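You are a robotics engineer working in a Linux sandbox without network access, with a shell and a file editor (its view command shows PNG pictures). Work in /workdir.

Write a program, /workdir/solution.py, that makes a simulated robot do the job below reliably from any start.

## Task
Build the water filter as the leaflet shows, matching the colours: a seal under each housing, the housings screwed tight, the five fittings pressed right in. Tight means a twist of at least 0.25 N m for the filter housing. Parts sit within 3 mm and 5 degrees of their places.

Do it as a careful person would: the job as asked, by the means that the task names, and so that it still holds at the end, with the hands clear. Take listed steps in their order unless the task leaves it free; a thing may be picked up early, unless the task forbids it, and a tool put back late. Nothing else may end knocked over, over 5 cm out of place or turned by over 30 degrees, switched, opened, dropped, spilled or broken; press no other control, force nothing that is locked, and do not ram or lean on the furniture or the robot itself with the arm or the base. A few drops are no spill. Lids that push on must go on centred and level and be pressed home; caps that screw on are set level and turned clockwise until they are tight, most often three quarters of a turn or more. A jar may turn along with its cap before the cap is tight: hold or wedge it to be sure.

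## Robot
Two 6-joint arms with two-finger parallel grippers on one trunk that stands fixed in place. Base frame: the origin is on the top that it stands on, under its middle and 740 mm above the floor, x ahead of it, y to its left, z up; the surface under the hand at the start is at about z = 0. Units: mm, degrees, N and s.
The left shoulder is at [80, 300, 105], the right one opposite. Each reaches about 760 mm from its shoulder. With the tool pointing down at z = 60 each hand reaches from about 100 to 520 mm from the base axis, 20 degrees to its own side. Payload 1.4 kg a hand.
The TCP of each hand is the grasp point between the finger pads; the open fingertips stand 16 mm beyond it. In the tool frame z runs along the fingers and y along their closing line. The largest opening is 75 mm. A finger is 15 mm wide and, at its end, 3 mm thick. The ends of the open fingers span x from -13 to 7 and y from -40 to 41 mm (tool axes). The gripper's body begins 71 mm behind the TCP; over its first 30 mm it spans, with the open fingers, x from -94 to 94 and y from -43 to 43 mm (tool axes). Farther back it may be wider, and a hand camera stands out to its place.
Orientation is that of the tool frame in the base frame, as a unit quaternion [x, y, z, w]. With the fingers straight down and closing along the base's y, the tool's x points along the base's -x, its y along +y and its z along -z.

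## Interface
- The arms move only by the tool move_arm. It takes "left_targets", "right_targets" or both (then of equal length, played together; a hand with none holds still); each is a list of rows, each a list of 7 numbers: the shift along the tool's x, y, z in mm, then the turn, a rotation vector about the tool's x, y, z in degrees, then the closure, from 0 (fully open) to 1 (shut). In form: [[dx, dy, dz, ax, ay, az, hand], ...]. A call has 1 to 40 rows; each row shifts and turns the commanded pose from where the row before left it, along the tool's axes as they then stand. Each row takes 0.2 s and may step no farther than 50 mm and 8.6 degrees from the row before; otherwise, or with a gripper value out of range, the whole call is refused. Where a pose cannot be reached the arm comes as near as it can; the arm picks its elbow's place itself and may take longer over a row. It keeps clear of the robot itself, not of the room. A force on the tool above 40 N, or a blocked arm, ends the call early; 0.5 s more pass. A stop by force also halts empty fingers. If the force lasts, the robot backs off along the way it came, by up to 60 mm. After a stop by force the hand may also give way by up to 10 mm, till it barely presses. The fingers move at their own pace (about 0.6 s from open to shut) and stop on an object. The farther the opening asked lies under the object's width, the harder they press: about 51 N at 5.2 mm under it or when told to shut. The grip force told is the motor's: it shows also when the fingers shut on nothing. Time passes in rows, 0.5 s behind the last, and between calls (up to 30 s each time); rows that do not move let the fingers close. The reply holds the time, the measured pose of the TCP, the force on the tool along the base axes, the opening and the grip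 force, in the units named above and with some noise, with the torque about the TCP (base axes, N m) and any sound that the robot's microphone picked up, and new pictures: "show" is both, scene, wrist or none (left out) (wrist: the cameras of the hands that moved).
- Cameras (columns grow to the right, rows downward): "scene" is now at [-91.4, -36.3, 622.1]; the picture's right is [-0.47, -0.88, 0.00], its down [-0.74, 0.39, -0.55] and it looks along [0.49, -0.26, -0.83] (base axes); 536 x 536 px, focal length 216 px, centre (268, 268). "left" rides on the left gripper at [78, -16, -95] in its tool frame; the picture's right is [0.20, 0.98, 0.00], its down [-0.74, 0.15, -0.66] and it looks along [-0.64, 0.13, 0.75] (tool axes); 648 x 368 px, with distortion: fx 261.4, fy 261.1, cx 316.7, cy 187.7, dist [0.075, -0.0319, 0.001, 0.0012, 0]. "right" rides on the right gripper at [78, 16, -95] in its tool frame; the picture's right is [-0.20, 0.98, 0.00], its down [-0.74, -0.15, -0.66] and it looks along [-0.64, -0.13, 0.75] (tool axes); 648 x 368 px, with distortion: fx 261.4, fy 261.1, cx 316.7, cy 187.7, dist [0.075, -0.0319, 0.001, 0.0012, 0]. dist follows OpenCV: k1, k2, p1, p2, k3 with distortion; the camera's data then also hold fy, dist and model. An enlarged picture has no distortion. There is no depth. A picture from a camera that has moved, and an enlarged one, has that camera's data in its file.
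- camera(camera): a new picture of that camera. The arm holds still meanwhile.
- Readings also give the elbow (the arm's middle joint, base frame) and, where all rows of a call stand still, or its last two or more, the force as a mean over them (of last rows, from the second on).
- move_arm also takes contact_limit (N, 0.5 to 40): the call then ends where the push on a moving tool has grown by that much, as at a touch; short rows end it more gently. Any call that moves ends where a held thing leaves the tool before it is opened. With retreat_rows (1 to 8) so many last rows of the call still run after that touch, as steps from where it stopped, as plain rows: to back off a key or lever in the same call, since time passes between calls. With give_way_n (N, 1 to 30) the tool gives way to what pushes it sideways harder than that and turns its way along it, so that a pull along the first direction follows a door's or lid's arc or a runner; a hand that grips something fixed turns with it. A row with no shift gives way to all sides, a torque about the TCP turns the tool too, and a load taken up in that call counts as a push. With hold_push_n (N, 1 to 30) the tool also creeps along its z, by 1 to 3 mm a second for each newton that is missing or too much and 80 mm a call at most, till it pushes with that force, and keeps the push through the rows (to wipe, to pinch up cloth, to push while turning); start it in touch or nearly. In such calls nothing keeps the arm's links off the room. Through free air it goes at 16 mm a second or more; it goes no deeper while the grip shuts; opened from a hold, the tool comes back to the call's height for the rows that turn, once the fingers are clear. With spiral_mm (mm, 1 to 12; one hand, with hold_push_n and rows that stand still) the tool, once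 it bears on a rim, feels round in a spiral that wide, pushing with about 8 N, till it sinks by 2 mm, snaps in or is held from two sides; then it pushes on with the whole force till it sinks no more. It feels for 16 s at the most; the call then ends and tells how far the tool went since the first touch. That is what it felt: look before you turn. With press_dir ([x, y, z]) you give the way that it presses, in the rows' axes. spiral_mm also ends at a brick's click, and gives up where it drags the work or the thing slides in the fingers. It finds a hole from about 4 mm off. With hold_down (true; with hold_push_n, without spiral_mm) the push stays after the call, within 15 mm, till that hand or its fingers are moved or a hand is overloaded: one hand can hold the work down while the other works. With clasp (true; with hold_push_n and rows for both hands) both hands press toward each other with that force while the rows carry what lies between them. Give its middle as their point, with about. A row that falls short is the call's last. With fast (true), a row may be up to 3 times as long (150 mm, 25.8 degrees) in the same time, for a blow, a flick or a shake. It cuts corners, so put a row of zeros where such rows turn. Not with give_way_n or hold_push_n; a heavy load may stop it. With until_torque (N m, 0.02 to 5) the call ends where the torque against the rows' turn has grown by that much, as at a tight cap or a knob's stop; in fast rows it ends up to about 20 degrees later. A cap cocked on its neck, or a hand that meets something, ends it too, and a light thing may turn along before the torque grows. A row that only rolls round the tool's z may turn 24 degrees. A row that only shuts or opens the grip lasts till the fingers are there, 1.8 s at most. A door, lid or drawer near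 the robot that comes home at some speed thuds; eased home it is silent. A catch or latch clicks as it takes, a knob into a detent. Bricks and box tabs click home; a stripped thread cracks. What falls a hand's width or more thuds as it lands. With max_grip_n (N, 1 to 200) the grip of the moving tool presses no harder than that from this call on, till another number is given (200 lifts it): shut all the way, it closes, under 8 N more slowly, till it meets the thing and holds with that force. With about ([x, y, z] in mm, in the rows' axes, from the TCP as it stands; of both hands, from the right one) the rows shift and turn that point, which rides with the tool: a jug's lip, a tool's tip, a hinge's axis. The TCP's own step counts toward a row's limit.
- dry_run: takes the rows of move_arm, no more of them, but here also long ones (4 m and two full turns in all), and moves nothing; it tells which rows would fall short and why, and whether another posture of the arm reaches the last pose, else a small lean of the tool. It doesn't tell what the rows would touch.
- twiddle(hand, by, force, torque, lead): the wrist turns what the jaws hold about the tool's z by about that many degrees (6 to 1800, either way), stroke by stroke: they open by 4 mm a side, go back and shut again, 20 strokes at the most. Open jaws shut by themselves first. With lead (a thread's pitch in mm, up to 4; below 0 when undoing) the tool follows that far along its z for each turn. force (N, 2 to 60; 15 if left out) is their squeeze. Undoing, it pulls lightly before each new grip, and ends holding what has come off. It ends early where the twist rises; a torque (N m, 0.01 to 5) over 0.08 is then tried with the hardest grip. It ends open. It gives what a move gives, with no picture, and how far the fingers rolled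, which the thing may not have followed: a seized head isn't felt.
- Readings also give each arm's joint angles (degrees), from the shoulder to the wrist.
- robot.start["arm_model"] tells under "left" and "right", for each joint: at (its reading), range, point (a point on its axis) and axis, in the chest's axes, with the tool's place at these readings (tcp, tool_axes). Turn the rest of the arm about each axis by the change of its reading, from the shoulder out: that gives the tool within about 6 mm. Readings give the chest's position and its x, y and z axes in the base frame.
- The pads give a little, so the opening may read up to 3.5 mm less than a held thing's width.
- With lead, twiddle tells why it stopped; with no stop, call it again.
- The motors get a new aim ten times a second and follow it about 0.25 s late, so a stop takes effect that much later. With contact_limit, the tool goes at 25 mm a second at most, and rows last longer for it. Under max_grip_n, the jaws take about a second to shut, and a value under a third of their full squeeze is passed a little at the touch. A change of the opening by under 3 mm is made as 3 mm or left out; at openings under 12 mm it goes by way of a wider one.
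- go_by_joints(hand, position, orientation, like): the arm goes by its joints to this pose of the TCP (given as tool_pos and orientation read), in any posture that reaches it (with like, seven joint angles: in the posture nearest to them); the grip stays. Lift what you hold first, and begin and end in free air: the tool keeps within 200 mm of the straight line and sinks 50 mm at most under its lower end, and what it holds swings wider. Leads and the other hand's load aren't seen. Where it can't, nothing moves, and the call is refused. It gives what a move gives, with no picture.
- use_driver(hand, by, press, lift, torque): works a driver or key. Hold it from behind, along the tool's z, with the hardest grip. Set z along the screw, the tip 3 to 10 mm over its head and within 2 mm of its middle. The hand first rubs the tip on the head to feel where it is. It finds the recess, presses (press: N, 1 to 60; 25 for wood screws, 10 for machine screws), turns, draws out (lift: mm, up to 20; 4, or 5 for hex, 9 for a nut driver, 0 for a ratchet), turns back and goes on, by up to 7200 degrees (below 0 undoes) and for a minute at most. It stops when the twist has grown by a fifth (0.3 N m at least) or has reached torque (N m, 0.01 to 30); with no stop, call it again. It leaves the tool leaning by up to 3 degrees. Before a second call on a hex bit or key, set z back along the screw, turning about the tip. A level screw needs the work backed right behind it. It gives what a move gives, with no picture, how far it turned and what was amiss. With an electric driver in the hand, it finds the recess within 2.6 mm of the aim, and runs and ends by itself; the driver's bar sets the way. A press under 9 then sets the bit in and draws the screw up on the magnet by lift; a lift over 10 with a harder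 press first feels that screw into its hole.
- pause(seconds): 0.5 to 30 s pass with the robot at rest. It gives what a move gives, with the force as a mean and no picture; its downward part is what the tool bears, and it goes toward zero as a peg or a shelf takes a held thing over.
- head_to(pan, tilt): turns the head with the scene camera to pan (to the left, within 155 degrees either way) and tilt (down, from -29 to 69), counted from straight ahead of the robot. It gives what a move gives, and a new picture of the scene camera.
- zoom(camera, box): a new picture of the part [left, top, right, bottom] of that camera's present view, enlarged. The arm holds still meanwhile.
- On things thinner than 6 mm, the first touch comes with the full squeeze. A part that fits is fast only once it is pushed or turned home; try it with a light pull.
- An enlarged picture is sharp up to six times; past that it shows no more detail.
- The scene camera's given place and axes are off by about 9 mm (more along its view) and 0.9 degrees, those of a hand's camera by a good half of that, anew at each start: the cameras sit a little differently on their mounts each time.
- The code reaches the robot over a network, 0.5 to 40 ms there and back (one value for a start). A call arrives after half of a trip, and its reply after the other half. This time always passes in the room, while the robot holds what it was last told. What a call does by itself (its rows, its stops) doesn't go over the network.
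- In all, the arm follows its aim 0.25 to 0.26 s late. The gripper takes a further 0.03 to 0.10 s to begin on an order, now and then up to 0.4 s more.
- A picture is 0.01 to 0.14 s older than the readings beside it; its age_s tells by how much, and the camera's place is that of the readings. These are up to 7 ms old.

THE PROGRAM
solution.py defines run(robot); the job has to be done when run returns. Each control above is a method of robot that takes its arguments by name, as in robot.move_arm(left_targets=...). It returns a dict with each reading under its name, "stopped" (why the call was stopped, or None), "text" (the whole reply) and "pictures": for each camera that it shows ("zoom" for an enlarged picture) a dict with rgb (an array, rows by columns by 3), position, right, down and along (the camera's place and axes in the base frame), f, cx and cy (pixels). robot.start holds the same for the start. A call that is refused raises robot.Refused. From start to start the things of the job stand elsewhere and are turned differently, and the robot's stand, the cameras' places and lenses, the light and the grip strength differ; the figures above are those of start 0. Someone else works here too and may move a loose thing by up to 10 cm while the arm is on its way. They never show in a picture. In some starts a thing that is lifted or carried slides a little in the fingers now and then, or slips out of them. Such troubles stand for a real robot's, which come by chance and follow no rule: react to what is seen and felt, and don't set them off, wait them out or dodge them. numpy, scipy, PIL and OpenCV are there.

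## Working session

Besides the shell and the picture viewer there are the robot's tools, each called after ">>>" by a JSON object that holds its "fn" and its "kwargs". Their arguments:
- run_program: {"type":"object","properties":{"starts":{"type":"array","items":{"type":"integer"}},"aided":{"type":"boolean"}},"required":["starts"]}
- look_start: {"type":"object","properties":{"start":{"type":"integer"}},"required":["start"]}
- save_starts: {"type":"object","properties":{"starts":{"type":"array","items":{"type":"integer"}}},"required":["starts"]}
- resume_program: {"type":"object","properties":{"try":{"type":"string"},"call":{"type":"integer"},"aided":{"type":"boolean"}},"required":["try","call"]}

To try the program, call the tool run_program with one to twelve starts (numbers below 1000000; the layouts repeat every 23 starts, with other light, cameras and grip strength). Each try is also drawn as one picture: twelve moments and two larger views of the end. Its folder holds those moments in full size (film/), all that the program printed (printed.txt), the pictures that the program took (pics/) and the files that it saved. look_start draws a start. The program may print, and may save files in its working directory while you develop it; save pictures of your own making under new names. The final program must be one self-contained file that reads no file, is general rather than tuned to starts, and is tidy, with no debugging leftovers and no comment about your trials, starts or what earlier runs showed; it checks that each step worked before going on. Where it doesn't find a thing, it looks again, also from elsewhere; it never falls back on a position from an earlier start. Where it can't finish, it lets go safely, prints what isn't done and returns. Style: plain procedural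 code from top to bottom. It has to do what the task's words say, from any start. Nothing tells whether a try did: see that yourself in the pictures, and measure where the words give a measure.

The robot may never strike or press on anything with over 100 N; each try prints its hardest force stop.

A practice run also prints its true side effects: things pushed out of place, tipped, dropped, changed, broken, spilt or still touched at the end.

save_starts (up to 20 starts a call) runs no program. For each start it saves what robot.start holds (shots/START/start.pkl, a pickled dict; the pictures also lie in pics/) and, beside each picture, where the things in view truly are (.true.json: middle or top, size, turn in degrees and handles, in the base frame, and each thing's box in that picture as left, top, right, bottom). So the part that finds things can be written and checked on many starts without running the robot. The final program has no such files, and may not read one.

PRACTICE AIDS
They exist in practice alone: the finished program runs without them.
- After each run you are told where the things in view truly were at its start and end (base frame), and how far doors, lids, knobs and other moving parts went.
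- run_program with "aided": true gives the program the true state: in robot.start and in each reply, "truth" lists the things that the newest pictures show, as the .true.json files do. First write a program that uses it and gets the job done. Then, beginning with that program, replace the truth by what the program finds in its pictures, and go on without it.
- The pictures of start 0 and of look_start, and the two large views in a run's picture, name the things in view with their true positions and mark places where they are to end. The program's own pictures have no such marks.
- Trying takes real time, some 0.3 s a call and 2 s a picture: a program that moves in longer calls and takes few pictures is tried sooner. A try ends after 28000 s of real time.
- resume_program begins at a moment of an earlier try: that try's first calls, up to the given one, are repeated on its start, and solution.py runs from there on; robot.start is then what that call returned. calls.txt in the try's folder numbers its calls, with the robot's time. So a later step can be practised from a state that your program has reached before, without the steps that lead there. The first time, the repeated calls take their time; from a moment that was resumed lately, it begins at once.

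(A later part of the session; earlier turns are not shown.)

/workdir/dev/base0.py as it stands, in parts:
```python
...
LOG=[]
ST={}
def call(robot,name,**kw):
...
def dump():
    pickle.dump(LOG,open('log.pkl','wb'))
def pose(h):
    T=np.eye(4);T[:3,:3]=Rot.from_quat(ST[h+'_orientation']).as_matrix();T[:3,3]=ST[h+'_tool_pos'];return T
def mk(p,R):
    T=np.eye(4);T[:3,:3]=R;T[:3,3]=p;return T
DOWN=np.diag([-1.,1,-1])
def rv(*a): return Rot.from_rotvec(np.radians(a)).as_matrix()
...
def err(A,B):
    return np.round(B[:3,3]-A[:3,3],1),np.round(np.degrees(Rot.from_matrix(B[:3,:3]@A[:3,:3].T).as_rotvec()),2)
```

>>> {"fn": "run_program", "kwargs": {"starts": [1], "aided": true}}

```text
start 1: the program crashed; ended at 75 s after 98 calls; force stops 0; side effects: none; picture: runs/005_start1/film.png
truly, at the start (base frame, mm): filter base middle [293.0, -115.0, 27.0], turned -90.0 degrees; seal ring middle [426.0, -28.0, 19.0], turned 90.0 degrees; sediment cartridge middle [80.0, -90.0, 48.0], turned 79.0 degrees; seal ring middle [426.0, -115.0, 19.0], turned 90.0 degrees; carbon cartridge middle [501.0, -214.0, 48.0], turned 77.0 degrees; seal ring middle [426.0, -202.0, 19.0], turned 90.0 degrees; resin cartridge middle [510.0, -76.0, 48.0], turned 26.0 degrees; filter housing middle [281.0, 70.0, 28.0], turned 170.0 degrees; filter housing middle [237.0, 186.0, 53.0], turned 96.0 degrees; filter housing middle [449.0, 120.0, 28.0], turned -97.0 degrees; inlet elbow middle [519.0, -154.0, 8.0], turned 31.0 degrees; drain bung middle [514.0, -5.0, 11.0], turned -12.0 degrees; tap knob middle [623.0, -351.0, 15.0], turned 110.0 degrees; swan spout middle [242.0, -347.0, 75.0], turned -99.0 degrees; pilot nozzle middle [398.0, 300.0, 38.0], turned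 90.0 degrees; flame probe middle [398.0, 258.0, 38.0], turned 90.0 degrees
truly, at the end (base frame, mm): filter base middle [293.0, -115.0, 27.0], turned -90.0 degrees; seal ring middle [426.0, -28.0, 19.0], turned 90.0 degrees; sediment cartridge middle [80.0, -90.0, 48.0], turned 79.0 degrees; seal ring middle [426.0, -115.0, 19.0], turned 90.0 degrees; carbon cartridge middle [501.0, -214.0, 48.0], turned 77.0 degrees; seal ring middle [426.0, -202.0, 19.0], turned 90.0 degrees; resin cartridge middle [510.0, -76.0, 48.0], turned 26.0 degrees; filter housing middle [281.0, 70.0, 28.0], turned 170.0 degrees; filter housing middle [237.0, 186.0, 53.0], turned 96.0 degrees; filter housing middle [449.0, 120.0, 28.0], turned -97.0 degrees; inlet elbow middle [519.0, -154.0, 8.0], turned 31.0 degrees; drain bung middle [514.0, -5.0, 11.0], turned -12.0 degrees; tap knob middle [623.0, -351.0, 15.0], turned 110.0 degrees; swan spout middle [242.0, -347.0, 75.0], turned -99.0 degrees; pilot nozzle middle [398.0, 300.0, 38.0], turned 90.0 degrees; flame probe middle [398.0, 258.0, 38.0], turned 90.0 degrees
, 58.0, 5.0], 'yaw': 90.0, 'tilt': 0, 'foot_top_z': [16.0, 21.0]}, {'name': 'carbon cartridge', 'centre': [501.0, -214.0, 48.0], 'size': [36.0, 36.0, 95.0], 'yaw': 77.0, 'tilt': 0, 'foot_top_z': [0.0, 95.0]}, {'name': 'seal ring', 'centre': [426.0, -202.0, 19.0], 'size': [58.0, 58.0, 5.0], 'yaw': 90.0, 'tilt': 0, 'foot_top_z': [16.0, 21.0]}, {'name': 'resin cartridge', 'centre': [510.0, -76.0, 48.0], 'size': [36.0, 36.0, 95.0], 'yaw': 26.0, 'tilt': 0, 'foot_top_z': [0.0, 95.0]}, {'name': 'filter housing', 'centre': [281.0, 70.0, 28.0], 'size': [57.0, 57.0, 106.0], 'yaw': 170.0, 'tilt': 90, 'foot_top_z': [0.0, 57.0]}, {'name': 'filter housing', 'centre': [237.0, 186.0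, 53.0], 'size': [57.0, 57.0, 106.0], 'yaw': 96.0, 'tilt': 0, 'foot_top_z': [0.0, 106.0]}, {'name': 'filter housing', 'centre': [449.0, 120.0, 28.0], 'size': [57.0, 57.0, 106.0], 'yaw': -97.0, 'tilt': 90, 'foot_top_z': [0.0, 57.0]}, {'name': 'inlet elbow', 'centre': [519.0, -154.0, 8.0], 'size': [18.0, 33.0, 41.0], 'yaw': 31.0, 'tilt': 90, 'foot_top_z': [-2.0, 19.0]}, {'name': 'drain bung', 'centre': [514.0, -5.0, 11.0], 'size': [21.0, 21.0, 32.0], 'yaw': -12.0, 'tilt': 90, 'foot_top_z': [0.0, 21.0]}, {'name': 'tap knob', 'centre': [623.0, -351.0, 15.0], 'size': [30.0, 30.0, 38.0], 'yaw': 110.0, 'tilt': 90, 'foot_top_z': [0.0, 30.0]}, {'name': 'swan spout', 'centre': [242.0, -347.0, 75.0], 'size': [20.0, 75.0, 136.0], 'yaw': -99.0, 'tilt': 3, 'foot_top_z': [6.0, 145.0]}, {'name': 'pilot nozzle', 'centre': [398.0, 300.0, 38.0], 'size': [15.0, 15.0, 60.0], 'yaw': 90.0, 'tilt': 0, 'foot_top_z': [8.0, 68.0]}, {'name': 'flame probe', 'centre': [398.0, 258.0, 38.0], 'size': [15.0, 15.0, 60.0], 'yaw': 90.0, 'tilt': 0, 'foot_top_z': [8.0, 68.0]}], 'pictures': {}}
Traceback (most recent call last):
  File "solution.py", line 64, in run
    r=call(robot,'go_by_joints',hand=h,position=list(B[:3,3]),orientation=list(Rot.from_matrix(B[:3,:3]).as_quat()));C=B;print(r['text'],*err(B,pose(h)))
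  File "solution.py", line 7, in call
    r=getattr(robot,name)(**kw)
Refused: it found no way there; nothing moved
```

```bash
cd /workdir; ls runs; cut -c1-330 runs/005*/printed.txt
```

```text
002_start1
004_start1
005_start1
/workdir/runs/005_start1 2
mm 0.11702752113342285
py 0.12702608108520508
1.0 None [0.1 0.2 0. ] [ 0.   -0.    0.11] [-1.2, -0.1, 0.4] [0.6, 4.5, 0.0, 99.7, 76.2, 89.5, 0.7] 0.66
time_s: 1.0
left_tool_pos: [396.8, 294.2, 121.2]
left_orientation: [-0.001, 1.0, -0.007, -0.006]
left_ft_force: [0.5, 0.5, 0.5]
left_mean force: [-0.21, 0.05, 0.02]
left_wrist_torque: [0.0, 0.02, -0.02]
left_opening: 74.9
left_grip_force: 0.0
left_joint angles: [0.5, 25.1, 0.0, 74.8, 80.8, 89.2, 0.6]
left_elbow: [191.9, 298.9, 344.0]
right_tool_pos: [307.3, -295.5, 126.2]
right_orientation: [0.001, 1.0, 0.004, -0.003]
right_ft_force: [-1.2, -0.1, 0.4]
right_mean force: [0.06, 0.04, -0.35]
right_wrist_torque: [-0.01, -0.03, -0.01]
right_opening: 74.9
right_grip_force: 0.2
right_joint angles: [0.6, 4.5, 0.0, 99.7, 76.2, 89.5, 0.7]
right_elbow: [101.0, -299.9, 368.0]
right joints allow a turn about the tool's z of: [120.0, -120.0]
chest position: [0.1, 0.0, 105.1]
chest axes: [[1.0, 0.0, 0.0], [0.0, 1.0, 0.0], [0.0, 0.0, 1.0]]
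head pan, tilt: [-13.1, 58.1]
1.7 None [0.1 0.2 0. ] [ 0.   -0.    0.11] [-0.9, -0.3, -0.5] [0.6, 4.5, 0.0, 99.7, 76.2, 89.5, 0.7] 0.46
2.5 None [0.1 0.2 0. ] [ 0.   -0.    0.11] [-0.4, -0.2, -0.6] [0.6, 4.5, 0.0, 99.7, 76.2, 89.5, 0.7] 0.46
3.2 None [0.1 0.2 0. ] [ 0.   -0.    0.11] [-0.1, 0.4, -1.0] [0.6, 4.5, 0.0, 99.7, 76.2, 89.5, 0.7] 0.47
[0.1 0.1 0. ] [ 0.   -0.    0.11]
[0.1 0.1 0. ] [ 0.   -0.    0.11]
[0.1 0.1 0. ] [ 0.   -0.    0.11]
11.9 None [  1.   -0.2 -73.3] [ 0.46 -0.46  0.  ] [-1.8, -0.8, -1.6] [0.7, 4.9, 0.0, 87.6, 87.0, 89.6, 0.7] 0.83
12.6 None [  1.   -0.2 -73.3] [ 0.46 -0.46  0.  ] [-2.0, -0.7, -1.5] [0.7, 4.9, 0.0, 87.6, 87.0, 89.6, 0.7] 0.45
13.3 None [  1.   -0.2 -73.3] [ 0.46 -0.46  0.  ] [-0.8, -0.4, -1.5] [0.7, 4.9, 0.0, 87.6, 87.0, 89.6, 0.7] 0.47
14.0 None [  1.   -0.2 -73.3] [ 0.46 -0.46  0.  ] [-2.2, -1.3, -1.8] [0.7, 4.9, 0.0, 87.6, 87.0, 89.6, 0.7] 0.42
14.8 None [  0.5   0.  -73.8] [ 0.46 -0.34  0.  ] [-2.5, 0.6, -2.2] [0.7, 5.1, 0.0, 87.5, 87.0, 89.6, 0.7] 0.45
15.5 None [  0.8   0.  -73.3] [ 0.46 -0.34  0.  ] [-2.8, -0.1, -1.8] [0.7, 5.4, 0.0, 87.1, 87.1, 89.6, 0.7] 0.46
16.2 None [  0.8  -0.9 -73.5] [ 0.46 -0.34 -0.11] [-5.2, 0.5, -3.9] [0.5, 5.7, 0.0, 86.7, 87.3, 89.6, 0.7] 0.44
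16.9 None [  0.3  -0.1 -73.4] [ 0.34 -0.46  0.  ] [-2.5, -0.6, -1.7] [0.7, 5.7, 0.0, 86.7, 87.2, 89.6, 0.7] 0.56
17.7 None [  0.3   0.  -73.7] [ 0.34 -0.34  0.  ] [-1.3, -0.3, -1.1] [0.7, 6.0, 0.0, 86.5, 87.2, 89.6, 0.7] 0.41
18.4 None [  0.3  -0.2 -73.8] [ 0.34 -0.34  0.  ] [-3.3, -0.7, -2.2] [0.7, 6.2, 0.0, 86.3, 87.2, 89.6, 0.7] 0.48
19.1 None [  1.1  -0.2 -73.9] [ 0.34 -0.23  0.  ] [-2.6, 0.2, -2.6] [0.7, 6.7, 0.0, 85.8, 87.3, 89.6, 0.7] 0.41
19.9 None [  0.6   0.2 -74.4] [ 0.34 -0.23  0.  ] [-5.0, 0.0, -3.0] [0.8, 6.8, 0.0, 85.8, 87.2, 89.6, 0.7] 0.42
20.6 None [  1.2   0.  -73.8] [ 0.34 -0.34  0.  ] [-2.6, -0.4, -2.4] [0.7, 7.1, 0.0, 85.3, 87.3, 89.6, 0.7] 0.41
21.3 None [  0.2   0.1 -73.7] [ 0.34 -0.34  0.  ] [-3.0, -0.6, -1.6] [0.7, 7.1, 0.0, 85.2, 87.3, 89.6, 0.7] 0.43
22.0 None [  1.2   0.1 -73.7] [ 0.34 -0.34  0.  ] [-1.7, -0.6, -2.1] [0.7, 7.1, 0.0, 85.2, 87.3, 89.6, 0.7] 0.56
22.8 None [  2.3  -0.1 -73.7] [ 0.46 -0.46  0.  ] [-0.8, -0.2, -0.8] [0.7, 7.1, 0.0, 85.2, 87.3, 89.6, 0.7] 0.45
23.5 None [  3.3  -0.1 -73.7] [ 0.46 -0.46  0.  ] [-0.9, -0.6, -0.3] [0.7, 7.1, 0.0, 85.2, 87.3, 89.6, 0.7] 0.42
24.2 None [  4.2  -0.4 -73.6] [ 0.46 -0.46 -0.11] [0.4, 0.4, 0.3] [0.6, 7.0, 0.0, 85.3, 87.3, 89.6, 0.7] 0.47
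24.9 None [  5.1  -0.2 -73.6] [ 0.46 -0.46  0.  ] [2.7, -1.1, 1.3] [0.7, 7.0, 0.0, 85.3, 87.3, 89.6, 0.7] 0.47
25.7 None [  5.1  -0.6 -74.6] [ 0.46 -0.11  0.  ] [2.4, 0.2, 1.4] [0.7, 7.0, 0.0, 85.6, 87.3, 89.6, 0.7] 0.46
26.4 None [  4.9   0.  -75.3] [0.34 0.23 0.  ] [1.8, -1.4, 1.1] [0.7, 7.0, 0.0, 85.9, 87.3, 89.6, 0.7] 0.41
27.1 None [  5.8  -0.4 -75.3] [0.34 0.23 0.  ] [2.5, 0.9, 1.2] [0.7, 7.0, 0.0, 85.9, 87.3, 89.6, 0.7] 0.59
27.9 None [  5.5  -0.6 -75.3] [0.34 0.23 0.  ] [3.0, 0.2, 2.2] [0.7, 6.7, 0.0, 86.2, 87.3, 89.6, 0.7] 0.45
28.6 None [  4.5  -0.6 -75.4] [ 0.34  0.23 -0.11] [3.8, 0.9, 0.9] [0.6, 6.3, 0.0, 86.6, 87.3, 89.6, 0.7] 0.42
29.3 None [  4.4  -0.9 -75.1] [0.34 0.34 0.11] [0.6, -0.7, 0.2] [0.8, 6.3, 0.0, 86.6, 87.4, 89.6, 0.7] 0.45
30.0 None [  4.5  -1.6 -75.1] [0.34 0.23 0.11] [2.9, -0.8, 0.8] [0.8, 6.3, 0.0, 86.6, 87.3, 89.6, 0.8] 0.42
30.8 None [  4.2  -1.9 -75.1] [0.34 0.34 0.11] [4.0, -1.3, 1.1] [1.0, 6.3, 0.0, 86.6, 87.4, 89.6, 0.9] 0.4
31.5 None [  4.6  -1.5 -75.3] [0.34 0.34 0.11] [1.9, -0.9, 1.0] [1.3, 6.3, 0.0, 86.6, 87.3, 89.6, 1.1] 0.46
32.2 None [  4.4  -1.  -75.1] [0.46 0.23 0.23] [3.6, -0.8, 1.5] [1.5, 6.3, 0.0, 86.6, 87.3, 89.6, 1.4] 0.63
33.0 None [  4.4  -1.6 -75.2] [0.46 0.34 0.23] [3.0, 0.0, 1.4] [1.6, 6.3, 0.0, 86.6, 87.3, 89.6, 1.4] 0.43
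33.7 None [  4.2  -1.  -75.3] [0.46 0.34 0.23] [2.7, -0.7, 2.6] [2.0, 6.3, 0.0, 86.6, 87.3, 89.6, 1.8] 0.43
34.4 None [  4.1  -1.5 -75.2] [0.46 0.34 0.23] [3.0, -0.2, 0.8] [2.1, 6.3, 0.0, 86.7, 87.3, 89.6, 1.9] 0.45
35.1 None [  4.4  -0.8 -75.3] [0.46 0.34 0.23] [2.4, -0.2, 1.0] [2.3, 6.3, 0.0, 86.7, 87.3, 89.6, 2.2] 0.47
35.9 None [  4.4  -1.7 -75.3] [0.46 0.34 0.23] [1.2, -0.1, 0.7] [2.4, 6.3, 0.0, 86.7, 87.3, 89.6, 2.2] 0.44
36.6 None [  4.4  -1.1 -75.3] [0.46 0.34 0.11] [0.0, -0.3, -0.5] [2.3, 6.3, 0.0, 86.6, 87.4, 89.6, 2.1] 0.45
37.3 None [  4.3  -0.8 -75.2] [0.46 0.34 0.  ] [2.0, 0.5, -0.3] [2.2, 6.3, 0.0, 86.7, 87.3, 89.6, 2.1] 0.63
38.0 None [  4.2   0.2 -75.3] [0.46 0.34 0.  ] [1.1, -0.5, -0.2] [2.2, 6.3, 0.0, 86.7, 87.3, 89.6, 2.1] 0.46
38.8 None [  4.1   0.7 -75.1] [ 0.46  0.34 -0.11] [1.2, 0.4, 0.5] [2.0, 6.3, 0.0, 86.7, 87.4, 89.6, 2.1] 0.47
39.5 None [  4.1   1.6 -75.1] [ 0.46  0.23 -0.11] [2.5, 0.2, 1.9] [2.0, 6.2, 0.0, 86.7, 87.3, 89.6, 2.1] 0.43
40.2 None [  4.    1.8 -74.9] [ 0.46  0.34 -0.11] [3.0, 0.0, 1.9] [1.8, 6.2, 0.0, 86.7, 87.4, 89.6, 2.0] 0.42
40.9 None [  4.5   1.5 -75.1] [ 0.34  0.34 -0.23] [2.1, -0.2, 1.5] [1.6, 6.2, 0.0, 86.7, 87.4, 89.6, 1.8] 0.48
41.7 None [  4.    1.6 -75.1] [ 0.34  0.34 -0.23] [3.0, 1.8, 0.7] [1.4, 6.2, 0.0, 86.7, 87.4, 89.6, 1.6] 0.5
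42.4 None [  4.1   1.3 -75. ] [ 0.34  0.34 -0.23] [1.1, 0.6, 0.5] [1.2, 6.2, 0.0, 86.7, 87.4, 89.6, 1.4] 0.67
43.1 None [  4.2   0.8 -75.2] [ 0.34  0.34 -0.23] [0.8, 0.4, 0.4] [0.9, 6.2, 0.0, 86.7, 87.4, 89.6, 1.1] 0.54
43.9 None [  4.1   0.8 -76.2] [ 0.34  0.34 -0.23] [1.5, -0.7, 0.3] [0.9, 6.2, 0.0, 86.7, 87.4, 89.6, 1.1] 0.48
44.6 None [  4.1   0.9 -77. ] [ 0.34  0.23 -0.23] [4.3, 0.5, 1.1] [0.9, 6.2, 0.0, 86.7, 87.4, 89.6, 1.1] 0.5
45.3 None [  3.9   0.8 -77.7] [ 0.34  0.23 -0.23] [1.9, 0.5, -0.2] [0.9, 6.1, 0.0, 86.7, 87.4, 89.6, 1.1] 0.46
46.0 None [  4.    0.9 -78.3] [ 0.34  0.23 -0.23] [2.0, 0.5, 1.0] [0.9, 6.1, 0.0, 86.7, 87.4, 89.6, 1.1] 0.45
46.8 None [  4.    0.8 -79.3] [ 0.34  0.23 -0.23] [2.3, 0.8, 1.0] [0.9, 6.1, 0.0, 86.7, 87.4, 89.6, 1.1] 0.41
47.5 None [  4.    0.8 -80.3] [ 0.34  0.23 -0.23] [2.9, 0.4, 0.5] [0.9, 6.1, 0.0, 86.7, 87.4, 89.6, 1.1] 0.56
48.2 None [  3.6   0.9 -81.1] [ 0.34  0.23 -0.23] [0.4, 0.4, -0.4] [0.9, 6.0, 0.0, 86.7, 87.5, 89.6, 1.1] 0.43
48.9 None [  3.6   0.9 -82.1] [ 0.34  0.23 -0.23] [1.1, -0.1, -0.1] [0.9, 6.0, 0.0, 86.7, 87.5, 89.6, 1.1] 0.46
49.7 None [  3.4   0.7 -82.1] [ 0.34 -0.11 -0.34] [1.9, 0.6, 0.3] [0.9, 5.8, 0.0, 86.7, 87.4, 89.6, 1.1] 0.46
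50.4 None [  3.5   0.7 -82.8] [ 0.34 -0.34 -0.23] [4.1, 0.8, 0.9] [0.9, 5.7, 0.0, 86.7, 87.4, 89.6, 1.1] 0.44
51.1 None [  3.3   0.7 -81.6] [ 0.34 -0.34 -0.23] [2.7, 0.6, 0.3] [0.9, 5.6, 0.0, 86.7, 87.4, 89.6, 1.1] 0.41
51.9 None [  3.4   0.6 -80.6] [ 0.34 -0.34 -0.23] [2.4, 0.5, 1.1] [0.9, 5.6, 0.0, 86.7, 87.4, 89.6, 1.1] 0.41
52.6 None [  3.4   0.6 -80. ] [ 0.34 -0.34 -0.23] [4.0, 0.4, 2.8] [0.9, 5.6, 0.0, 86.8, 87.3, 89.6, 1.1] 0.58
53.3 None [  1.4   0.5 -80.7] [ 0.34  0.23 -0.34] [2.9, 0.4, 2.0] [0.8, 5.5, 0.0, 87.3, 87.3, 89.6, 1.1] 0.5
54.0 None [  0.5   0.7 -81.2] [ 0.34  0.46 -0.34] [0.0, -0.4, -1.5] [0.9, 5.6, 0.0, 87.7, 87.2, 89.6, 1.1] 0.48
54.8 None [  0.2   0.5 -80.3] [ 0.34  0.46 -0.34] [3.3, 0.2, 1.1] [0.8, 5.4, 0.0, 87.9, 87.1, 89.6, 1.1] 0.46
55.5 None [  0.    0.3 -80.4] [ 0.34  0.46 -0.34] [3.5, 0.3, 0.8] [0.8, 5.4, 0.0, 88.2, 86.9, 89.6, 1.1] 0.47
56.2 None [ -0.1   0.3 -79.4] [ 0.34  0.46 -0.34] [3.0, -0.4, 1.7] [0.8, 5.3, 0.0, 88.2, 86.9, 89.6, 1.1] 0.44
56.9 None [  0.2   0.6 -79.4] [ 0.34  0.46 -0.34] [3.0, 0.6, 1.5] [0.9, 5.3, 0.0, 88.5, 86.6, 89.6, 1.1] 0.45
57.7 None [  0.1   0.4 -79.3] [ 0.34  0.46 -0.34] [2.9, 0.3, 1.7] [0.8, 5.3, 0.0, 88.7, 86.4, 89.6, 1.1] 0.59
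58.4 None [  0.1   0.2 -79.3] [-0.08  0.46  0.  ] [3.8, -0.1, 2.5] [0.5, 5.3, 0.0, 88.7, 86.4, 89.1, 0.5] 0.44
59.1 None [  0.3  -0.5 -79.5] [ 0.06  0.35 -0.22] [2.4, 0.6, 1.0] [-0.3, 5.3, 0.0, 88.7, 86.4, 87.9, -0.1] 0.42
59.8 None [  0.3  -0.9 -79.4] [-0.14  0.36 -0.45] [2.3, 1.4, 1.9] [-0.9, 5.3, 0.0, 88.8, 86.4, 87.1, -0.5] 0.43
60.6 None [  0.3  -0.4 -79.3] [-0.22  0.46 -0.1 ] [2.5, 1.3, 1.2] [-1.3, 5.3, 0.0, 88.8, 86.4, 86.2, -1.2] 0.47
61.3 None [  0.4  -0.8 -79.1] [-0.19  0.24 -0.33] [3.0, 0.2, 1.6] [-1.9, 5.3, 0.0, 88.8, 86.4, 85.3, -1.6] 0.43
62.0 None [  0.3  -1.2 -78.8] [-0.27  0.25 -0.45] [4.0, 0.2, 0.8] [-2.6, 5.3, 0.0, 88.8, 86.4, 84.3, -2.1] 0.42
62.8 None [  0.5  -0.6 -78.9] [ 0.62  0.36 -0.33] [-0.1, -0.2, 0.2] [-2.3, 5.3, 0.0, 88.8, 86.4, 84.4, -2.1] 0.63
63.5 None [  0.5  -0.6 -79.1] [ 0.81  0.35 -0.22] [0.7, -1.1, 0.2] [-1.9, 5.3, 0.0, 88.8, 86.4, 85.2, -1.7] 0.48
64.2 None [  0.8  -0.5 -79.3] [0.9  0.34 0.01] [3.0, -0.4, 1.6] [-1.3, 5.3, 0.0, 88.8, 86.3, 86.1, -1.3] 0.48
64.9 None [  0.6  -0.4 -79.7] [1.21 0.34 0.24] [1.8, -0.1, 1.0] [-0.9, 5.3, 0.0, 88.8, 86.2, 86.8, -1.0] 0.46
65.7 None [  0.4  -0.1 -79.8] [0.6  0.34 0.12] [1.1, -0.4, 0.8] [0.0, 5.3, 0.0, 88.8, 86.3, 88.4, 0.0] 0.47
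66.4 None [  0.4   0.1 -79.8] [0.92 0.34 0.34] [4.0, -0.2, 1.8] [0.5, 5.3, 0.0, 88.8, 86.3, 89.1, 0.3] 0.45
67.1 None [  0.5   0.5 -79.5] [ 0.68  0.35 -0.43] [2.2, -1.0, 1.3] [0.8, 5.3, 0.0, 88.8, 86.2, 89.3, 0.2] 0.49
67.8 None [  0.4   0.7 -79.6] [ 0.45  0.35 -0.62] [1.2, -0.2, 0.7] [1.1, 5.3, 0.0, 88.8, 86.3, 89.6, -0.3] 0.77
68.6 None [  0.5  -0.2 -79.6] [ 0.33  0.47 -0.59] [0.0, -1.2, -0.1] [1.0, 5.3, 0.0, 88.8, 86.3, 89.6, -1.3] 0.51
69.3 None [  1.   -0.6 -79.6] [ 0.34  0.24 -0.79] [1.5, -0.5, 1.7] [1.1, 5.3, 0.0, 88.8, 86.2, 89.6, -2.1] 0.47
70.0 None [  1.   -0.8 -79.8] [ 0.33  0.24 -0.99] [0.2, -0.6, 0.5] [1.2, 5.3, 0.0, 88.8, 86.2, 89.6, -2.9] 0.44
70.8 None [  0.9  -0.4 -79.9] [ 0.44  0.37 -0.84] [-1.8, -0.4, -2.3] [1.4, 5.3, 0.0, 88.8, 86.2, 89.6, -3.8] 0.45
71.5 None [  1.1  -0.7 -79.8] [0.33 0.24 0.16] [2.6, 0.5, 1.9] [1.3, 5.2, 0.0, 88.8, 86.2, 89.6, -3.7] 0.47
72.2 None [  0.9   0.2 -79.8] [0.45 0.25 0.36] [1.6, 0.6, 0.4] [1.4, 5.3, 0.0, 88.8, 86.2, 89.6, -3.0] 0.44
72.9 None [  0.9   0.6 -79.8] [0.34 0.24 0.32] [1.2, 0.5, 1.2] [1.3, 5.3, 0.0, 88.8, 86.2, 89.6, -1.9] 0.63
73.7 None [  0.8   0.5 -79.8] [0.34 0.24 0.29] [1.7, 0.3, 0.7] [1.2, 5.2, 0.0, 88.8, 86.2, 89.6, -1.2] 0.48
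74.4 None [  0.7   0.7 -79.8] [0.34 0.23 0.83] [1.0, 0.5, 1.2] [1.1, 5.2, 0.0, 88.8, 86.2, 89.6, -0.7] 0.5
75.1 None [  0.6   1.  -79.9] [0.34 0.23 0.8 ] [1.8, 0.9, 1.6] [1.0, 5.2, 0.0, 88.9, 86.1, 89.6, 0.3] 0.52
{'stopped': None, 'text': 'right hand would fall short: row 2 (row 2: joint 4 at its end (1 is at the shoulder); short by 347.0 mm and 0.0 degrees; no clear posture reaches the last pose from here)', 'right hand would fall short': 'row 2 (row 2: joint 4 at its end (1 is at the shoulder); short by 347.0 mm and 0.0 degrees; no cle
{'stopped': None, 'text': 'right hand would fall short: row 2 (row 2: joint 4, 6 at its end (1 is at the shoulder); short by 2.0 mm and 74.0 degrees; no clear posture reaches the last pose from here)', 'right hand would fall short': 'row 2 (row 2: joint 4, 6 at its end (1 is at the shoulder); short by 2.0 mm and 74.0 degrees; no
Traceback (most recent call last):
  File "solution.py", line 64, in run
    r=call(robot,'go_by_joints',hand=h,position=list(B[:3,3]),orientation=list(Rot.from_matrix(B[:3,:3]).as_quat()));C=B;print(r['text'],*err(B,pose(h)))
  File "solution.py", line 7, in call
    r=getattr(robot,name)(**kw)
Refused: it found no way there; nothing moved
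```

```bash
cd /workdir; cat > dev/k0.py <<'E'
import pickle,numpy as np
from scipy.spatial.transform import Rotation as Rot
np.set_printoptions(precision=3,suppress=True,linewidth=200)
def fk(m,q):
    T=np.eye(4);pts=[];axs=[]
    for i in range(7):
        a=np.array(m['axis'][i]);p=np.array(m['point'][i])
        pts.append(T[:3,:3]@p+T[:3,3]);axs.append(T[:3,:3]@a)
        if not a.any(): continue
        R=Rot.from_rotvec(a/np.linalg.norm(a)*np.radians(q[i]-m['at'][i])).as_matrix()
        S=np.eye(4);S[:3,:3]=R;S[:3,3]=p-R@p;T=T@S
    E=np.eye(4);E[:3,:3]=np.array(m['tool_axes']).T;E[:3,3]=m['tcp']
    return T@E,np.array(pts),np.array(axs)
if __name__=='__main__':
  for s in [0,1,2,5]:
    d=pickle.load(open(f'shots/{s}/start.pkl','rb'))
    for h in ['left','right']:
        m=d['arm_model'][h]
        T,p,a=fk(m,[0,0,0,90,0,90,0])
        print(s,h,T[:3].ravel()); 
        if s<1:print(np.c_[p,a]); print(m['range'])
        else: print(p.ravel())
E
python3 dev/k0.py; cat /workdir/runs/005_start1/calls.txt | tail -3
```

```text
0 left [  0.     -0.      1.    565.235  -0.      1.      0.    299.965  -1.     -0.      0.    280.077]
[[ 60.    300.    -40.9     0.      0.     -1.   ]
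 [ 80.001 299.978  -0.     -0.      1.      0.   ]
 [ 80.001 299.978  -0.      0.      0.      0.   ]
 [ 79.958 299.974 263.991  -0.      1.     -0.   ]
 [324.982 300.015 324.013  -0.      1.     -0.   ]
 [398.918 299.959 363.496  -0.     -0.      1.   ]
 [434.291 299.993 324.014  -1.     -0.     -0.   ]]
[[-148.0, 173.0], [-88.0, 118.0], [0.0, 0.0], [2.0, 175.0], [-88.0, 88.0], [2.0, 178.0], [-118.0, 118.0]]
0 right [  -0.      -0.       1.     565.307   -0.       1.       0.    -299.974   -1.      -0.       0.     280.011]
[[  60.    -300.     -40.9      0.       0.       1.   ]
 [  80.001 -299.985    0.      -0.       1.       0.   ]
 [  80.001 -299.985    0.       0.       0.       0.   ]
 [  79.954 -299.941  264.042   -0.       1.      -0.   ]
 [ 324.989 -299.966  324.056   -0.       1.      -0.   ]
 [ 399.041 -300.024  363.518    0.      -0.      -1.   ]
 [ 434.297 -299.946  324.033    1.       0.       0.   ]]
[[-148.0, 173.0], [-88.0, 118.0], [0.0, 0.0], [2.0, 175.0], [-88.0, 88.0], [2.0, 178.0], [-118.0, 118.0]]
1 left [ -0.     -0.      1.    565.321   0.      1.      0.    299.996  -1.     -0.     -0.    279.938]
[ 60.    300.    -40.9    80.001 299.975   0.     80.001 299.975   0.     80.003 299.949 264.034 325.044 299.945 323.988 398.967 299.983 363.495 434.356 299.999 323.927]
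1 right [  -0.      -0.       1.     565.333   -0.       1.       0.    -299.954   -1.      -0.      -0.     280.001]
[  60.    -300.     -40.9     80.001 -299.982   -0.      80.001 -299.982   -0.      80.003 -299.972  264.029  324.977 -299.961  324.044  398.976 -300.013  363.515  434.281 -299.947  324.086]
2 left [  0.     -0.      1.    565.251   0.      1.      0.    300.001  -1.      0.      0.    280.106]
[ 60.    300.    -40.9    80.001 299.95    0.     80.001 299.95    0.     80.016 299.986 264.003 324.959 299.978 324.074 398.968 299.967 363.609 434.269 300.037 324.151]
2 right [  -0.      -0.       1.     565.237   -0.       1.      -0.    -299.946   -1.      -0.       0.     280.05 ]
[  60.    -300.     -40.9     80.001 -299.954    0.      80.001 -299.954    0.      79.992 -299.95   264.043  324.956 -299.982  324.058  398.972 -299.972  363.562  434.286 -299.969  324.06 ]
5 left [  0.     -0.      1.    565.301  -0.      1.      0.    299.982  -1.     -0.      0.    280.049]
[ 60.    300.    -40.9    80.001 299.954   0.     80.001 299.954   0.     79.93  300.    264.051 324.975 300.035 324.087 398.986 300.04  363.556 434.279 300.034 324.039]
5 right [   0.      -0.       1.     565.288   -0.       1.       0.    -299.97    -1.      -0.      -0.     280.061]
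[  60.    -300.     -40.9     80.001 -299.985    0.      80.001 -299.985    0.      79.982 -299.958  264.054  324.99  -299.986  324.049  398.986 -300.04   363.509  434.301 -299.951  324.064]
95 75.1 s move_arm
96 75.1 s dry_run
97 75.2 s dry_run
```

View /workdir/runs/005_start1/film.png

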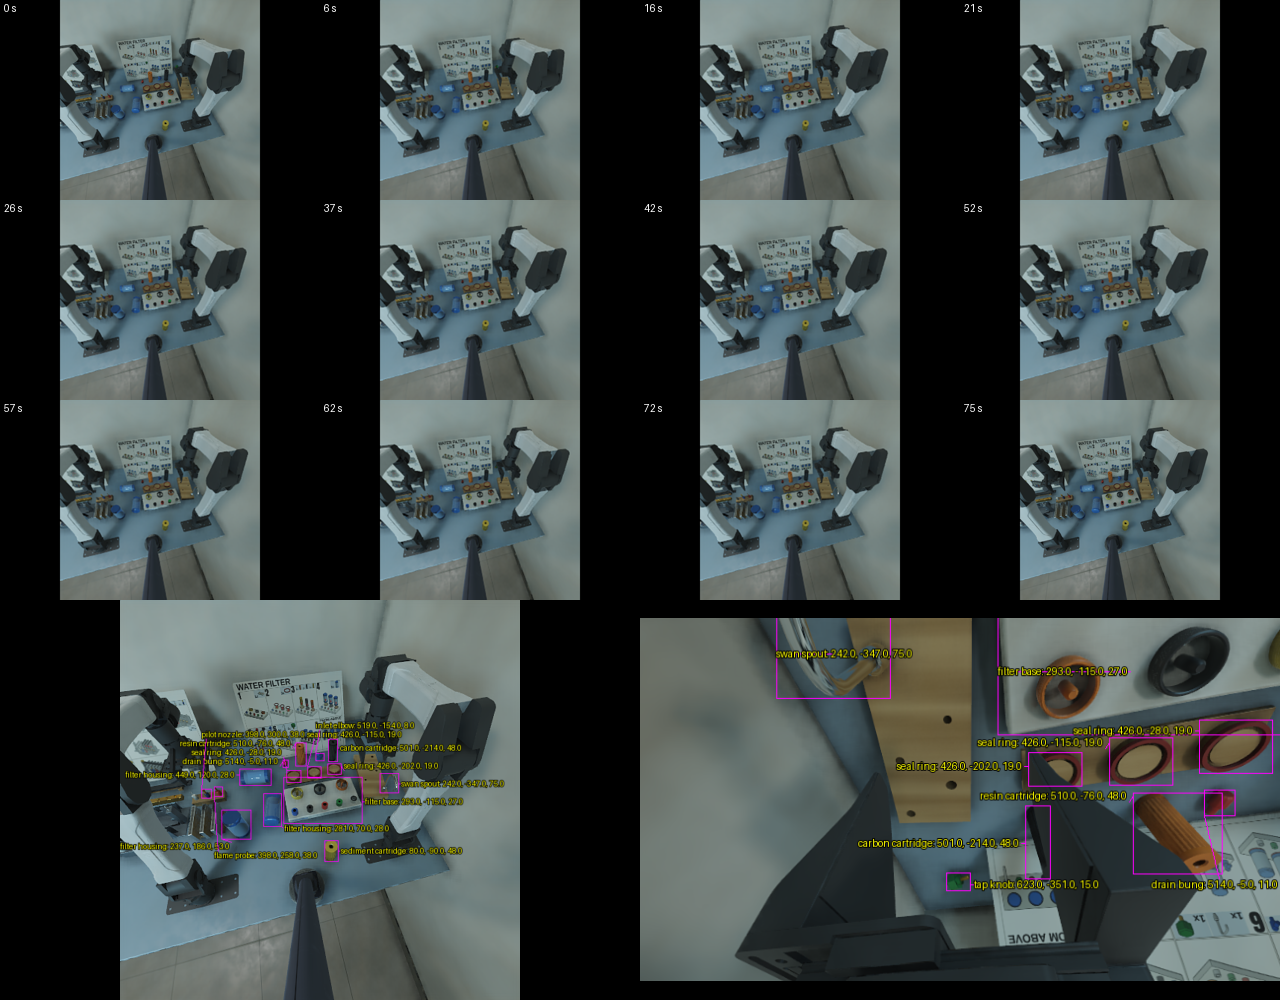

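```bash
cd /workdir; cat > dev/kin0.py <<'E'
def rotv(v):
    return Rot.from_rotvec(v).as_matrix()
def axis_rot(k,a):
    a=np.asarray(a,float);T=np.zeros(a.shape+(4,4));c,s=np.cos(a),np.sin(a);i,j=(k+1)%3,(k+2)%3
    T[...,k,k]=1;T[...,3,3]=1;T[...,i,i]=c;T[...,j,j]=c;T[...,i,j]=-s;T[...,j,i]=s
    return T
def shift(*p):
    T=np.eye(4);T[:3,3]=p;return T
SIDE={'right':1,'left':-1}
AX=[2,1,1,1,2,0]
LINK=[None,shift(20,0,105),shift(0,0,264),shift(245,0,60),shift(74,0,0),shift(0,0,0)]
TOOL=np.array([[0,0,1,166.3],[0,1,0,0],[-1,0,0,-44],[0,0,0,1.]])
def frames(h,q):
    q=np.asarray(q,float);T=shift(60,-300*SIDE[h],0);out=[]
    for i in range(6):
        if i: T=T@LINK[i]
        T=T@axis_rot(AX[i],q[...,i]);out.append(T)
    return out+[T@TOOL]
def fk(h,q): return frames(h,q)[-1]
def joints(h,r):
    s=SIDE[h];return np.radians([s*r[0],r[1],r[3]-90,r[4],-s*(r[5]-90),s*r[6]])
def limits(h):
    return np.radians([[-148,-88,-88,-88,-88,-118] if h=='right' else [-173,-88,-88,-88,-88,-118],[173,118,85,88,88,118] if h=='right' else [148,118,85,88,88,118]])
def ik(h,T):
    x,z=T[...,:3,0],T[...,:3,2]
    W=T[...,:3,3]-166.3*z-44*x-[60,-300*SIDE[h],105]
    q1=np.arctan2(W[...,1],W[...,0]);c,s=np.cos(q1),np.sin(q1)
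    zr,zn=z[...,0]*c+z[...,1]*s,-z[...,0]*s+z[...,1]*c
    q5=np.arcsin(np.clip(zn,-1,1));pit=np.arctan2(-z[...,2],zr)
    r=np.hypot(W[...,0],W[...,1])-20-74*np.cos(pit);u=W[...,2]+74*np.sin(pit)
    d=np.hypot(r,u);L=np.hypot(245,60)
    ca=(264**2+d*d-L*L)/(2*264*d);cb=(264**2+L*L-d*d)/(2*264*L)
    q2=np.arctan2(r,u)-np.arccos(np.clip(ca,-1,1))
    q3=np.pi/2-np.arccos(np.clip(cb,-1,1))+np.arctan2(60,245)
    q4=(pit-q2-q3+np.pi)%(2*np.pi)-np.pi
    up=np.stack([np.sin(pit)*c,np.sin(pit)*s,np.cos(pit)],-1)
    q6=np.arctan2((T[...,:3,1]*up).sum(-1),-(x*up).sum(-1))
    q=np.stack([q1,q2,q3,q4,q5,q6],-1)
    lo,hi=limits(h)
    room=np.minimum(q-lo,hi-q).min(-1)
    return q,np.where(abs(ca)>1,-1,room)
def jrows(h,C,qs,g):
    rows=[]
    for q in qs:
        B=fk(h,q);D=np.linalg.inv(C)@B;C=B
        rows.append([*map(float,D[:3,3]),*map(float,np.degrees(Rot.from_matrix(D[:3,:3]).as_rotvec())),g])
    return rows,C
def jpath(h,a,b,mm=35,dg=7):
    for n in range(1,200):
        qs=a+(b-a)*np.linspace(0,1,n+1)[:,None];T=fk(h,qs)
        if np.linalg.norm(np.diff(T[:,:3,3],axis=0),axis=1).max()<mm and np.degrees(Rot.from_matrix(T[1:,:3,:3]@T[:-1,:3,:3].transpose(0,2,1)).magnitude()).max()<dg: return qs[1:]
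E
cat dev/base0.py dev/kin0.py - > solution.py <<'E'
HULL=np.array([[x,y,z,1] for x,y,z in [(-13,-43,16),(7,43,16),(-13,43,16),(7,-43,16)]+[(x,y,z) for x in(-94,94) for y in(-60,60) for z in(-71,-150)]])
def safe(h,q):
    P=(fk(h,q)@HULL.T)[:3].T
    if P[:,2].min()<125 or P[:,0].max()>520 or P[:,1].min()<-440 or P[:,0].min()<70: return False
    if (np.hypot(P[:,0]-242,P[:,1]+347)<110).any() and P[:,2].min()<160: return False
    return True
def run(robot):
    ST.update(robot.start); LOG.append(('start',{},{k:v for k,v in robot.start.items() if k!='pictures'},0))
    rng=np.random.default_rng(0)
    for h in ['right','left']:
        C=pose(h);q=ik(h,C)[0];print(np.degrees(q),np.degrees(joints(h,ST[h+'_joint angles'])))
        def go(b,**kw):
            nonlocal C,q
            qs=jpath(h,q,b)
            rows,C=jrows(h,C,qs,0);q=b
            r=call(robot,'move_arm',**{h+'_targets':rows+[[0]*7]},**kw)
            print(r['time_s'],r['stopped'],*err(C,pose(h)),np.round(np.degrees(ik(h,pose(h))[0]-q),2),np.round(np.degrees(q)),round(LOG[-1][3],2))
        go(ik(h,mk(C[:3,3]+[-20,0,50],rv(0,-15,0)@DOWN))[0])
        home=q.copy()
        n=0
        while n<(30 if h=='right' else 14):
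            b=np.radians(rng.uniform([-80,-60,-60,40,-55,-110],[80,60,60,85,55,110]))
            T=fk(h,b);cam=T@[78,16*SIDE[h],-95,1]
            ax=T[:3,:3]@np.array([[-.2*SIDE[h],.98,0],[-.74,-.15*SIDE[h],-.66],[-.64,-.13*SIDE[h],.75]]).T
            p=(np.array([[325,-28,53],[325,-202,53],[260,-5,53],[260,-225,53]])-cam[:3])@ax
            u=p[:,:2]/p[:,2:]
            if p[:,2].min()<50 or p[:,2].max()>330 or abs(u[:,0]).max()>1.05 or u[:,1].min()<-.62 or u[:,1].max()>-.05: continue
            if h=='left' and T[1,3]<-60: continue
            if not safe(h,b) or not all(safe(h,a) for a in jpath(h,q,b)) or len(jpath(h,q,b))>35: continue
            go(b,show='wrist');n+=1
        go(home)
    dump()
E
cat > /tmp/t.py <<'E'
import sys,time;sys.path.insert(0,'/workdir')
from solution import *
import pickle
d=pickle.load(open('shots/1/start.pkl','rb'));ST.update(d)
rng=np.random.default_rng(0)
for h in SIDE:
    print(fk(h,joints(h,d[h+'_joint angles']))-pose(h))
    q=rng.uniform(-1,1,(5,6));print(np.round(ik(h,fk(h,q))[0]-q,3))
    b=np.radians(rng.uniform([-80,-60,-60,40,-55,-110],[80,60,60,85,55,110],(200000,6)))
    T=fk(h,b);cam=T@[78,16*SIDE[h],-95,1]
    ax=T[:,:3,:3]@np.array([[-.2*SIDE[h],.98,0],[-.74,-.15*SIDE[h],-.66],[-.64,-.13*SIDE[h],.75]]).T
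    p=(np.array([[325,-28,53],[325,-202,53],[260,-5,53],[260,-225,53]])-cam[:,None,:3])@ax
    u=p[...,:2]/p[...,2:]
    ok=(p[...,2].min(1)>50)&(p[...,2].max(1)<330)&(abs(u[...,0]).max(1)<1.05)&(u[...,1].min(1)>-.62)&(u[...,1].max(1)<-.05)
    bb=np.array([x for x in b[ok] if safe(h,x)]);print(ok.sum(),len(bb));print(np.round(np.degrees(bb[:15])))
E
python3 /tmp/t.py
```

```text
[[ 5.20796215e-06 -4.72281996e-04 -1.07305461e-03  4.58208750e-02]
 [-4.85479314e-04 -3.63714442e-06  6.53515664e-04 -1.53492259e-01]
 [ 1.07152324e-03  6.52613173e-04  1.24467525e-05  7.66188868e-02]
 [ 0.00000000e+00  0.00000000e+00  0.00000000e+00  0.00000000e+00]]
[[-3.142  0.371  0.141  1.037 -1.253 -3.142]
 [-0.     0.     0.     0.     0.    -0.   ]
 [-0.    -0.     0.    -0.     0.     0.   ]
 [-0.    -0.     0.    -0.    -0.     0.   ]
 [-0.    -0.    -0.     0.     0.    -0.   ]]
214 10
[[ 51.  -4.   4.  72.   1.  31.]
 [ 49. -15.  11.  77.  -7.  49.]
 [ 42.  -3.   2.  84.   2.  20.]
 [ 42. -17.  18.  62.   0.  39.]
 [ 11. -26.  20.  78.  12.   3.]
 [ 60.   5.   1.  82. -28.  47.]
 [ 51.   6. -10.  83.   2.  42.]
 [ 44.   1.   4.  73.   0.  30.]
 [ 18. -11.  10.  83.  16.  21.]
 [ 21. -10.   6.  83.  14.   4.]]
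[[ 3.72162197e-06  1.77409401e-04 -3.35111077e-04 -1.08221896e-01]
 [ 1.82647516e-04 -8.56305603e-07 -9.88083263e-05  6.92291058e-02]
 [ 3.33132029e-04 -1.00360525e-04  5.26562064e-06  1.27583939e-01]
 [ 0.00000000e+00  0.00000000e+00  0.00000000e+00  0.00000000e+00]]
[[ 0. -0.  0.  0. -0.  0.]
 [ 0.  0.  0.  0. -0.  0.]
 [ 0.  0.  0. -0. -0.  0.]
 [-0. -0.  0. -0. -0.  0.]
 [ 0.  0.  0.  0. -0.  0.]]
57 17
[[-32.  39. -41.  79. -49. -42.]
 [-60.  13. -20.  76.   2. -59.]
 [-45.  17. -13.  82. -10. -46.]
 [-79.  16. -17.  73.  22. 110.]
 [-47.  23. -24.  78. -14. -36.]
 [-52.  10.  -7.  57. -17. -40.]
 [-43.   6.   5.  42. -38. -34.]
 [-51.  15. -14.  74.  -8. -41.]
 [-49.  19. -19.  68. -18. -47.]
 [-66.  27. -35.  75.   7. -66.]
 [-49. -16.  22.  52.  10. -13.]
 [-26.  12.   5.  68. -44. -42.]
 [-78.  37. -46.  80.  27. 103.]
 [-54.  37. -46.  84. -11. -35.]
 [-55.  -5.  14.  59.   7. -38.]]
```

```bash
cd /workdir; cat dev/base0.py dev/kin0.py - > solution.py <<'E'
HULL=np.array([[x,y,z,1] for x,y,z in [(-13,-43,16),(7,43,16),(-13,43,16),(7,-43,16)]+[(x,y,z) for x in(-94,94) for y in(-50,50) for z in(-71,-130)]])
def safe(h,q):
    P=(fk(h,q)@HULL.T)[...,:3,:]
    bad=(P[:,2].min(1)<122)|(P[:,0].max(1)>520)|(P[:,1].min(1)<-420)|(P[:,0].min(1)<80)|((np.hypot(P[:,0]-230,P[:,1]+360)<110).any(1)&(P[:,2].min(1)<165))
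    if h=='left': bad|=P[:,1].min(1)<-150
    else: bad|=P[:,1].max(1)>150
    return ~bad
def views(h,rng):
    b=np.radians(rng.uniform([-80,-60,-60,-10,-70,-110],[80,60,60,85,70,110],(300000,6)))
    T=fk(h,b);cam=T@[78,16*SIDE[h],-95,1]
    ax=T[:,:3,:3]@np.array([[-.2*SIDE[h],.98,0],[-.74,-.15*SIDE[h],-.66],[-.64,-.13*SIDE[h],.75]]).T
    out=[]
    for pts,far in (([[325,-60,53],[325,-170,53],[260,-60,53],[260,-170,53]],330),([[570,-30,40],[570,-180,40],[630,-30,130],[630,-180,130]],450)):
        p=(np.array(pts)-cam[:,None,:3])@ax
        u=p[...,:2]/p[...,2:]
        ok=(p[...,2].min(1)>50)&(p[...,2].max(1)<far)&(abs(u[...,0]).max(1)<1.1)&(u[...,1].min(1)>-.66)&(u[...,1].max(1)<.05)
        c=b[ok];out.append(c[safe(h,c)])
    return out
def run(robot):
    ST.update(robot.start); LOG.append(('start',{},{k:v for k,v in robot.start.items() if k!='pictures'},0))
    rng=np.random.default_rng(0)
    for box in [[145,90,315,210],[150,90,240,180],[225,90,315,180],[150,140,240,230],[225,140,315,230],[212,218,302,308],[245,215,335,305]]:
        call(robot,'zoom',camera='scene',box=box)
    for h in ['right','left']:
        C=pose(h);q=ik(h,C)[0]
        def go(b,**kw):
            nonlocal C,q
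            qs=jpath(h,q,b)
            rows,C=jrows(h,C,qs,0);q=b
            r=call(robot,'move_arm',**{h+'_targets':rows+[[0]*7]},**kw)
            print(r['time_s'],r['stopped'],*err(C,pose(h)),np.round(np.degrees(ik(h,pose(h))[0]-q),2),np.round(np.degrees(q)),round(LOG[-1][3],2))
        go(ik(h,mk(C[:3,3]+[-10,0,70],rv(0,-20,0)@DOWN))[0])
        home=q.copy()
        V=views(h,rng);print([len(v) for v in V])
        n=0
        while n<(48 if h=='right' else 20):
            v=V[(n//2)%2];b=v[rng.integers(len(v))]
            qs=jpath(h,q,b)
            if not safe(h,qs).all() or len(qs)>35: continue
            go(b,show='wrist');n+=1
        go(home)
    dump()
E
cat > /tmp/t.py <<'E'
import sys,time;sys.path.insert(0,'/workdir')
from solution import *
rng=np.random.default_rng(0)
for h in SIDE:
    for v in views(h,rng): print(len(v),np.round(np.degrees([v.min(0),v.max(0)])))
E
python3 /tmp/t.py
```

```text
255 [[ -58.  -60.  -39.   24.  -65. -110.]
 [  80.   23.   51.   85.   68.  109.]]
678 [[ -24.  -56.  -58.  -10.  -70. -109.]
 [  72.   40.   59.   85.   70.  110.]]
194 [[ -79.  -38.  -56.   -9.  -70. -110.]
 [ -13.   45.   57.   85.   44.  110.]]
370 [[ -78.  -42.  -59.  -10.  -69. -110.]
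 [   9.   41.   56.   85.   69.  109.]]
```

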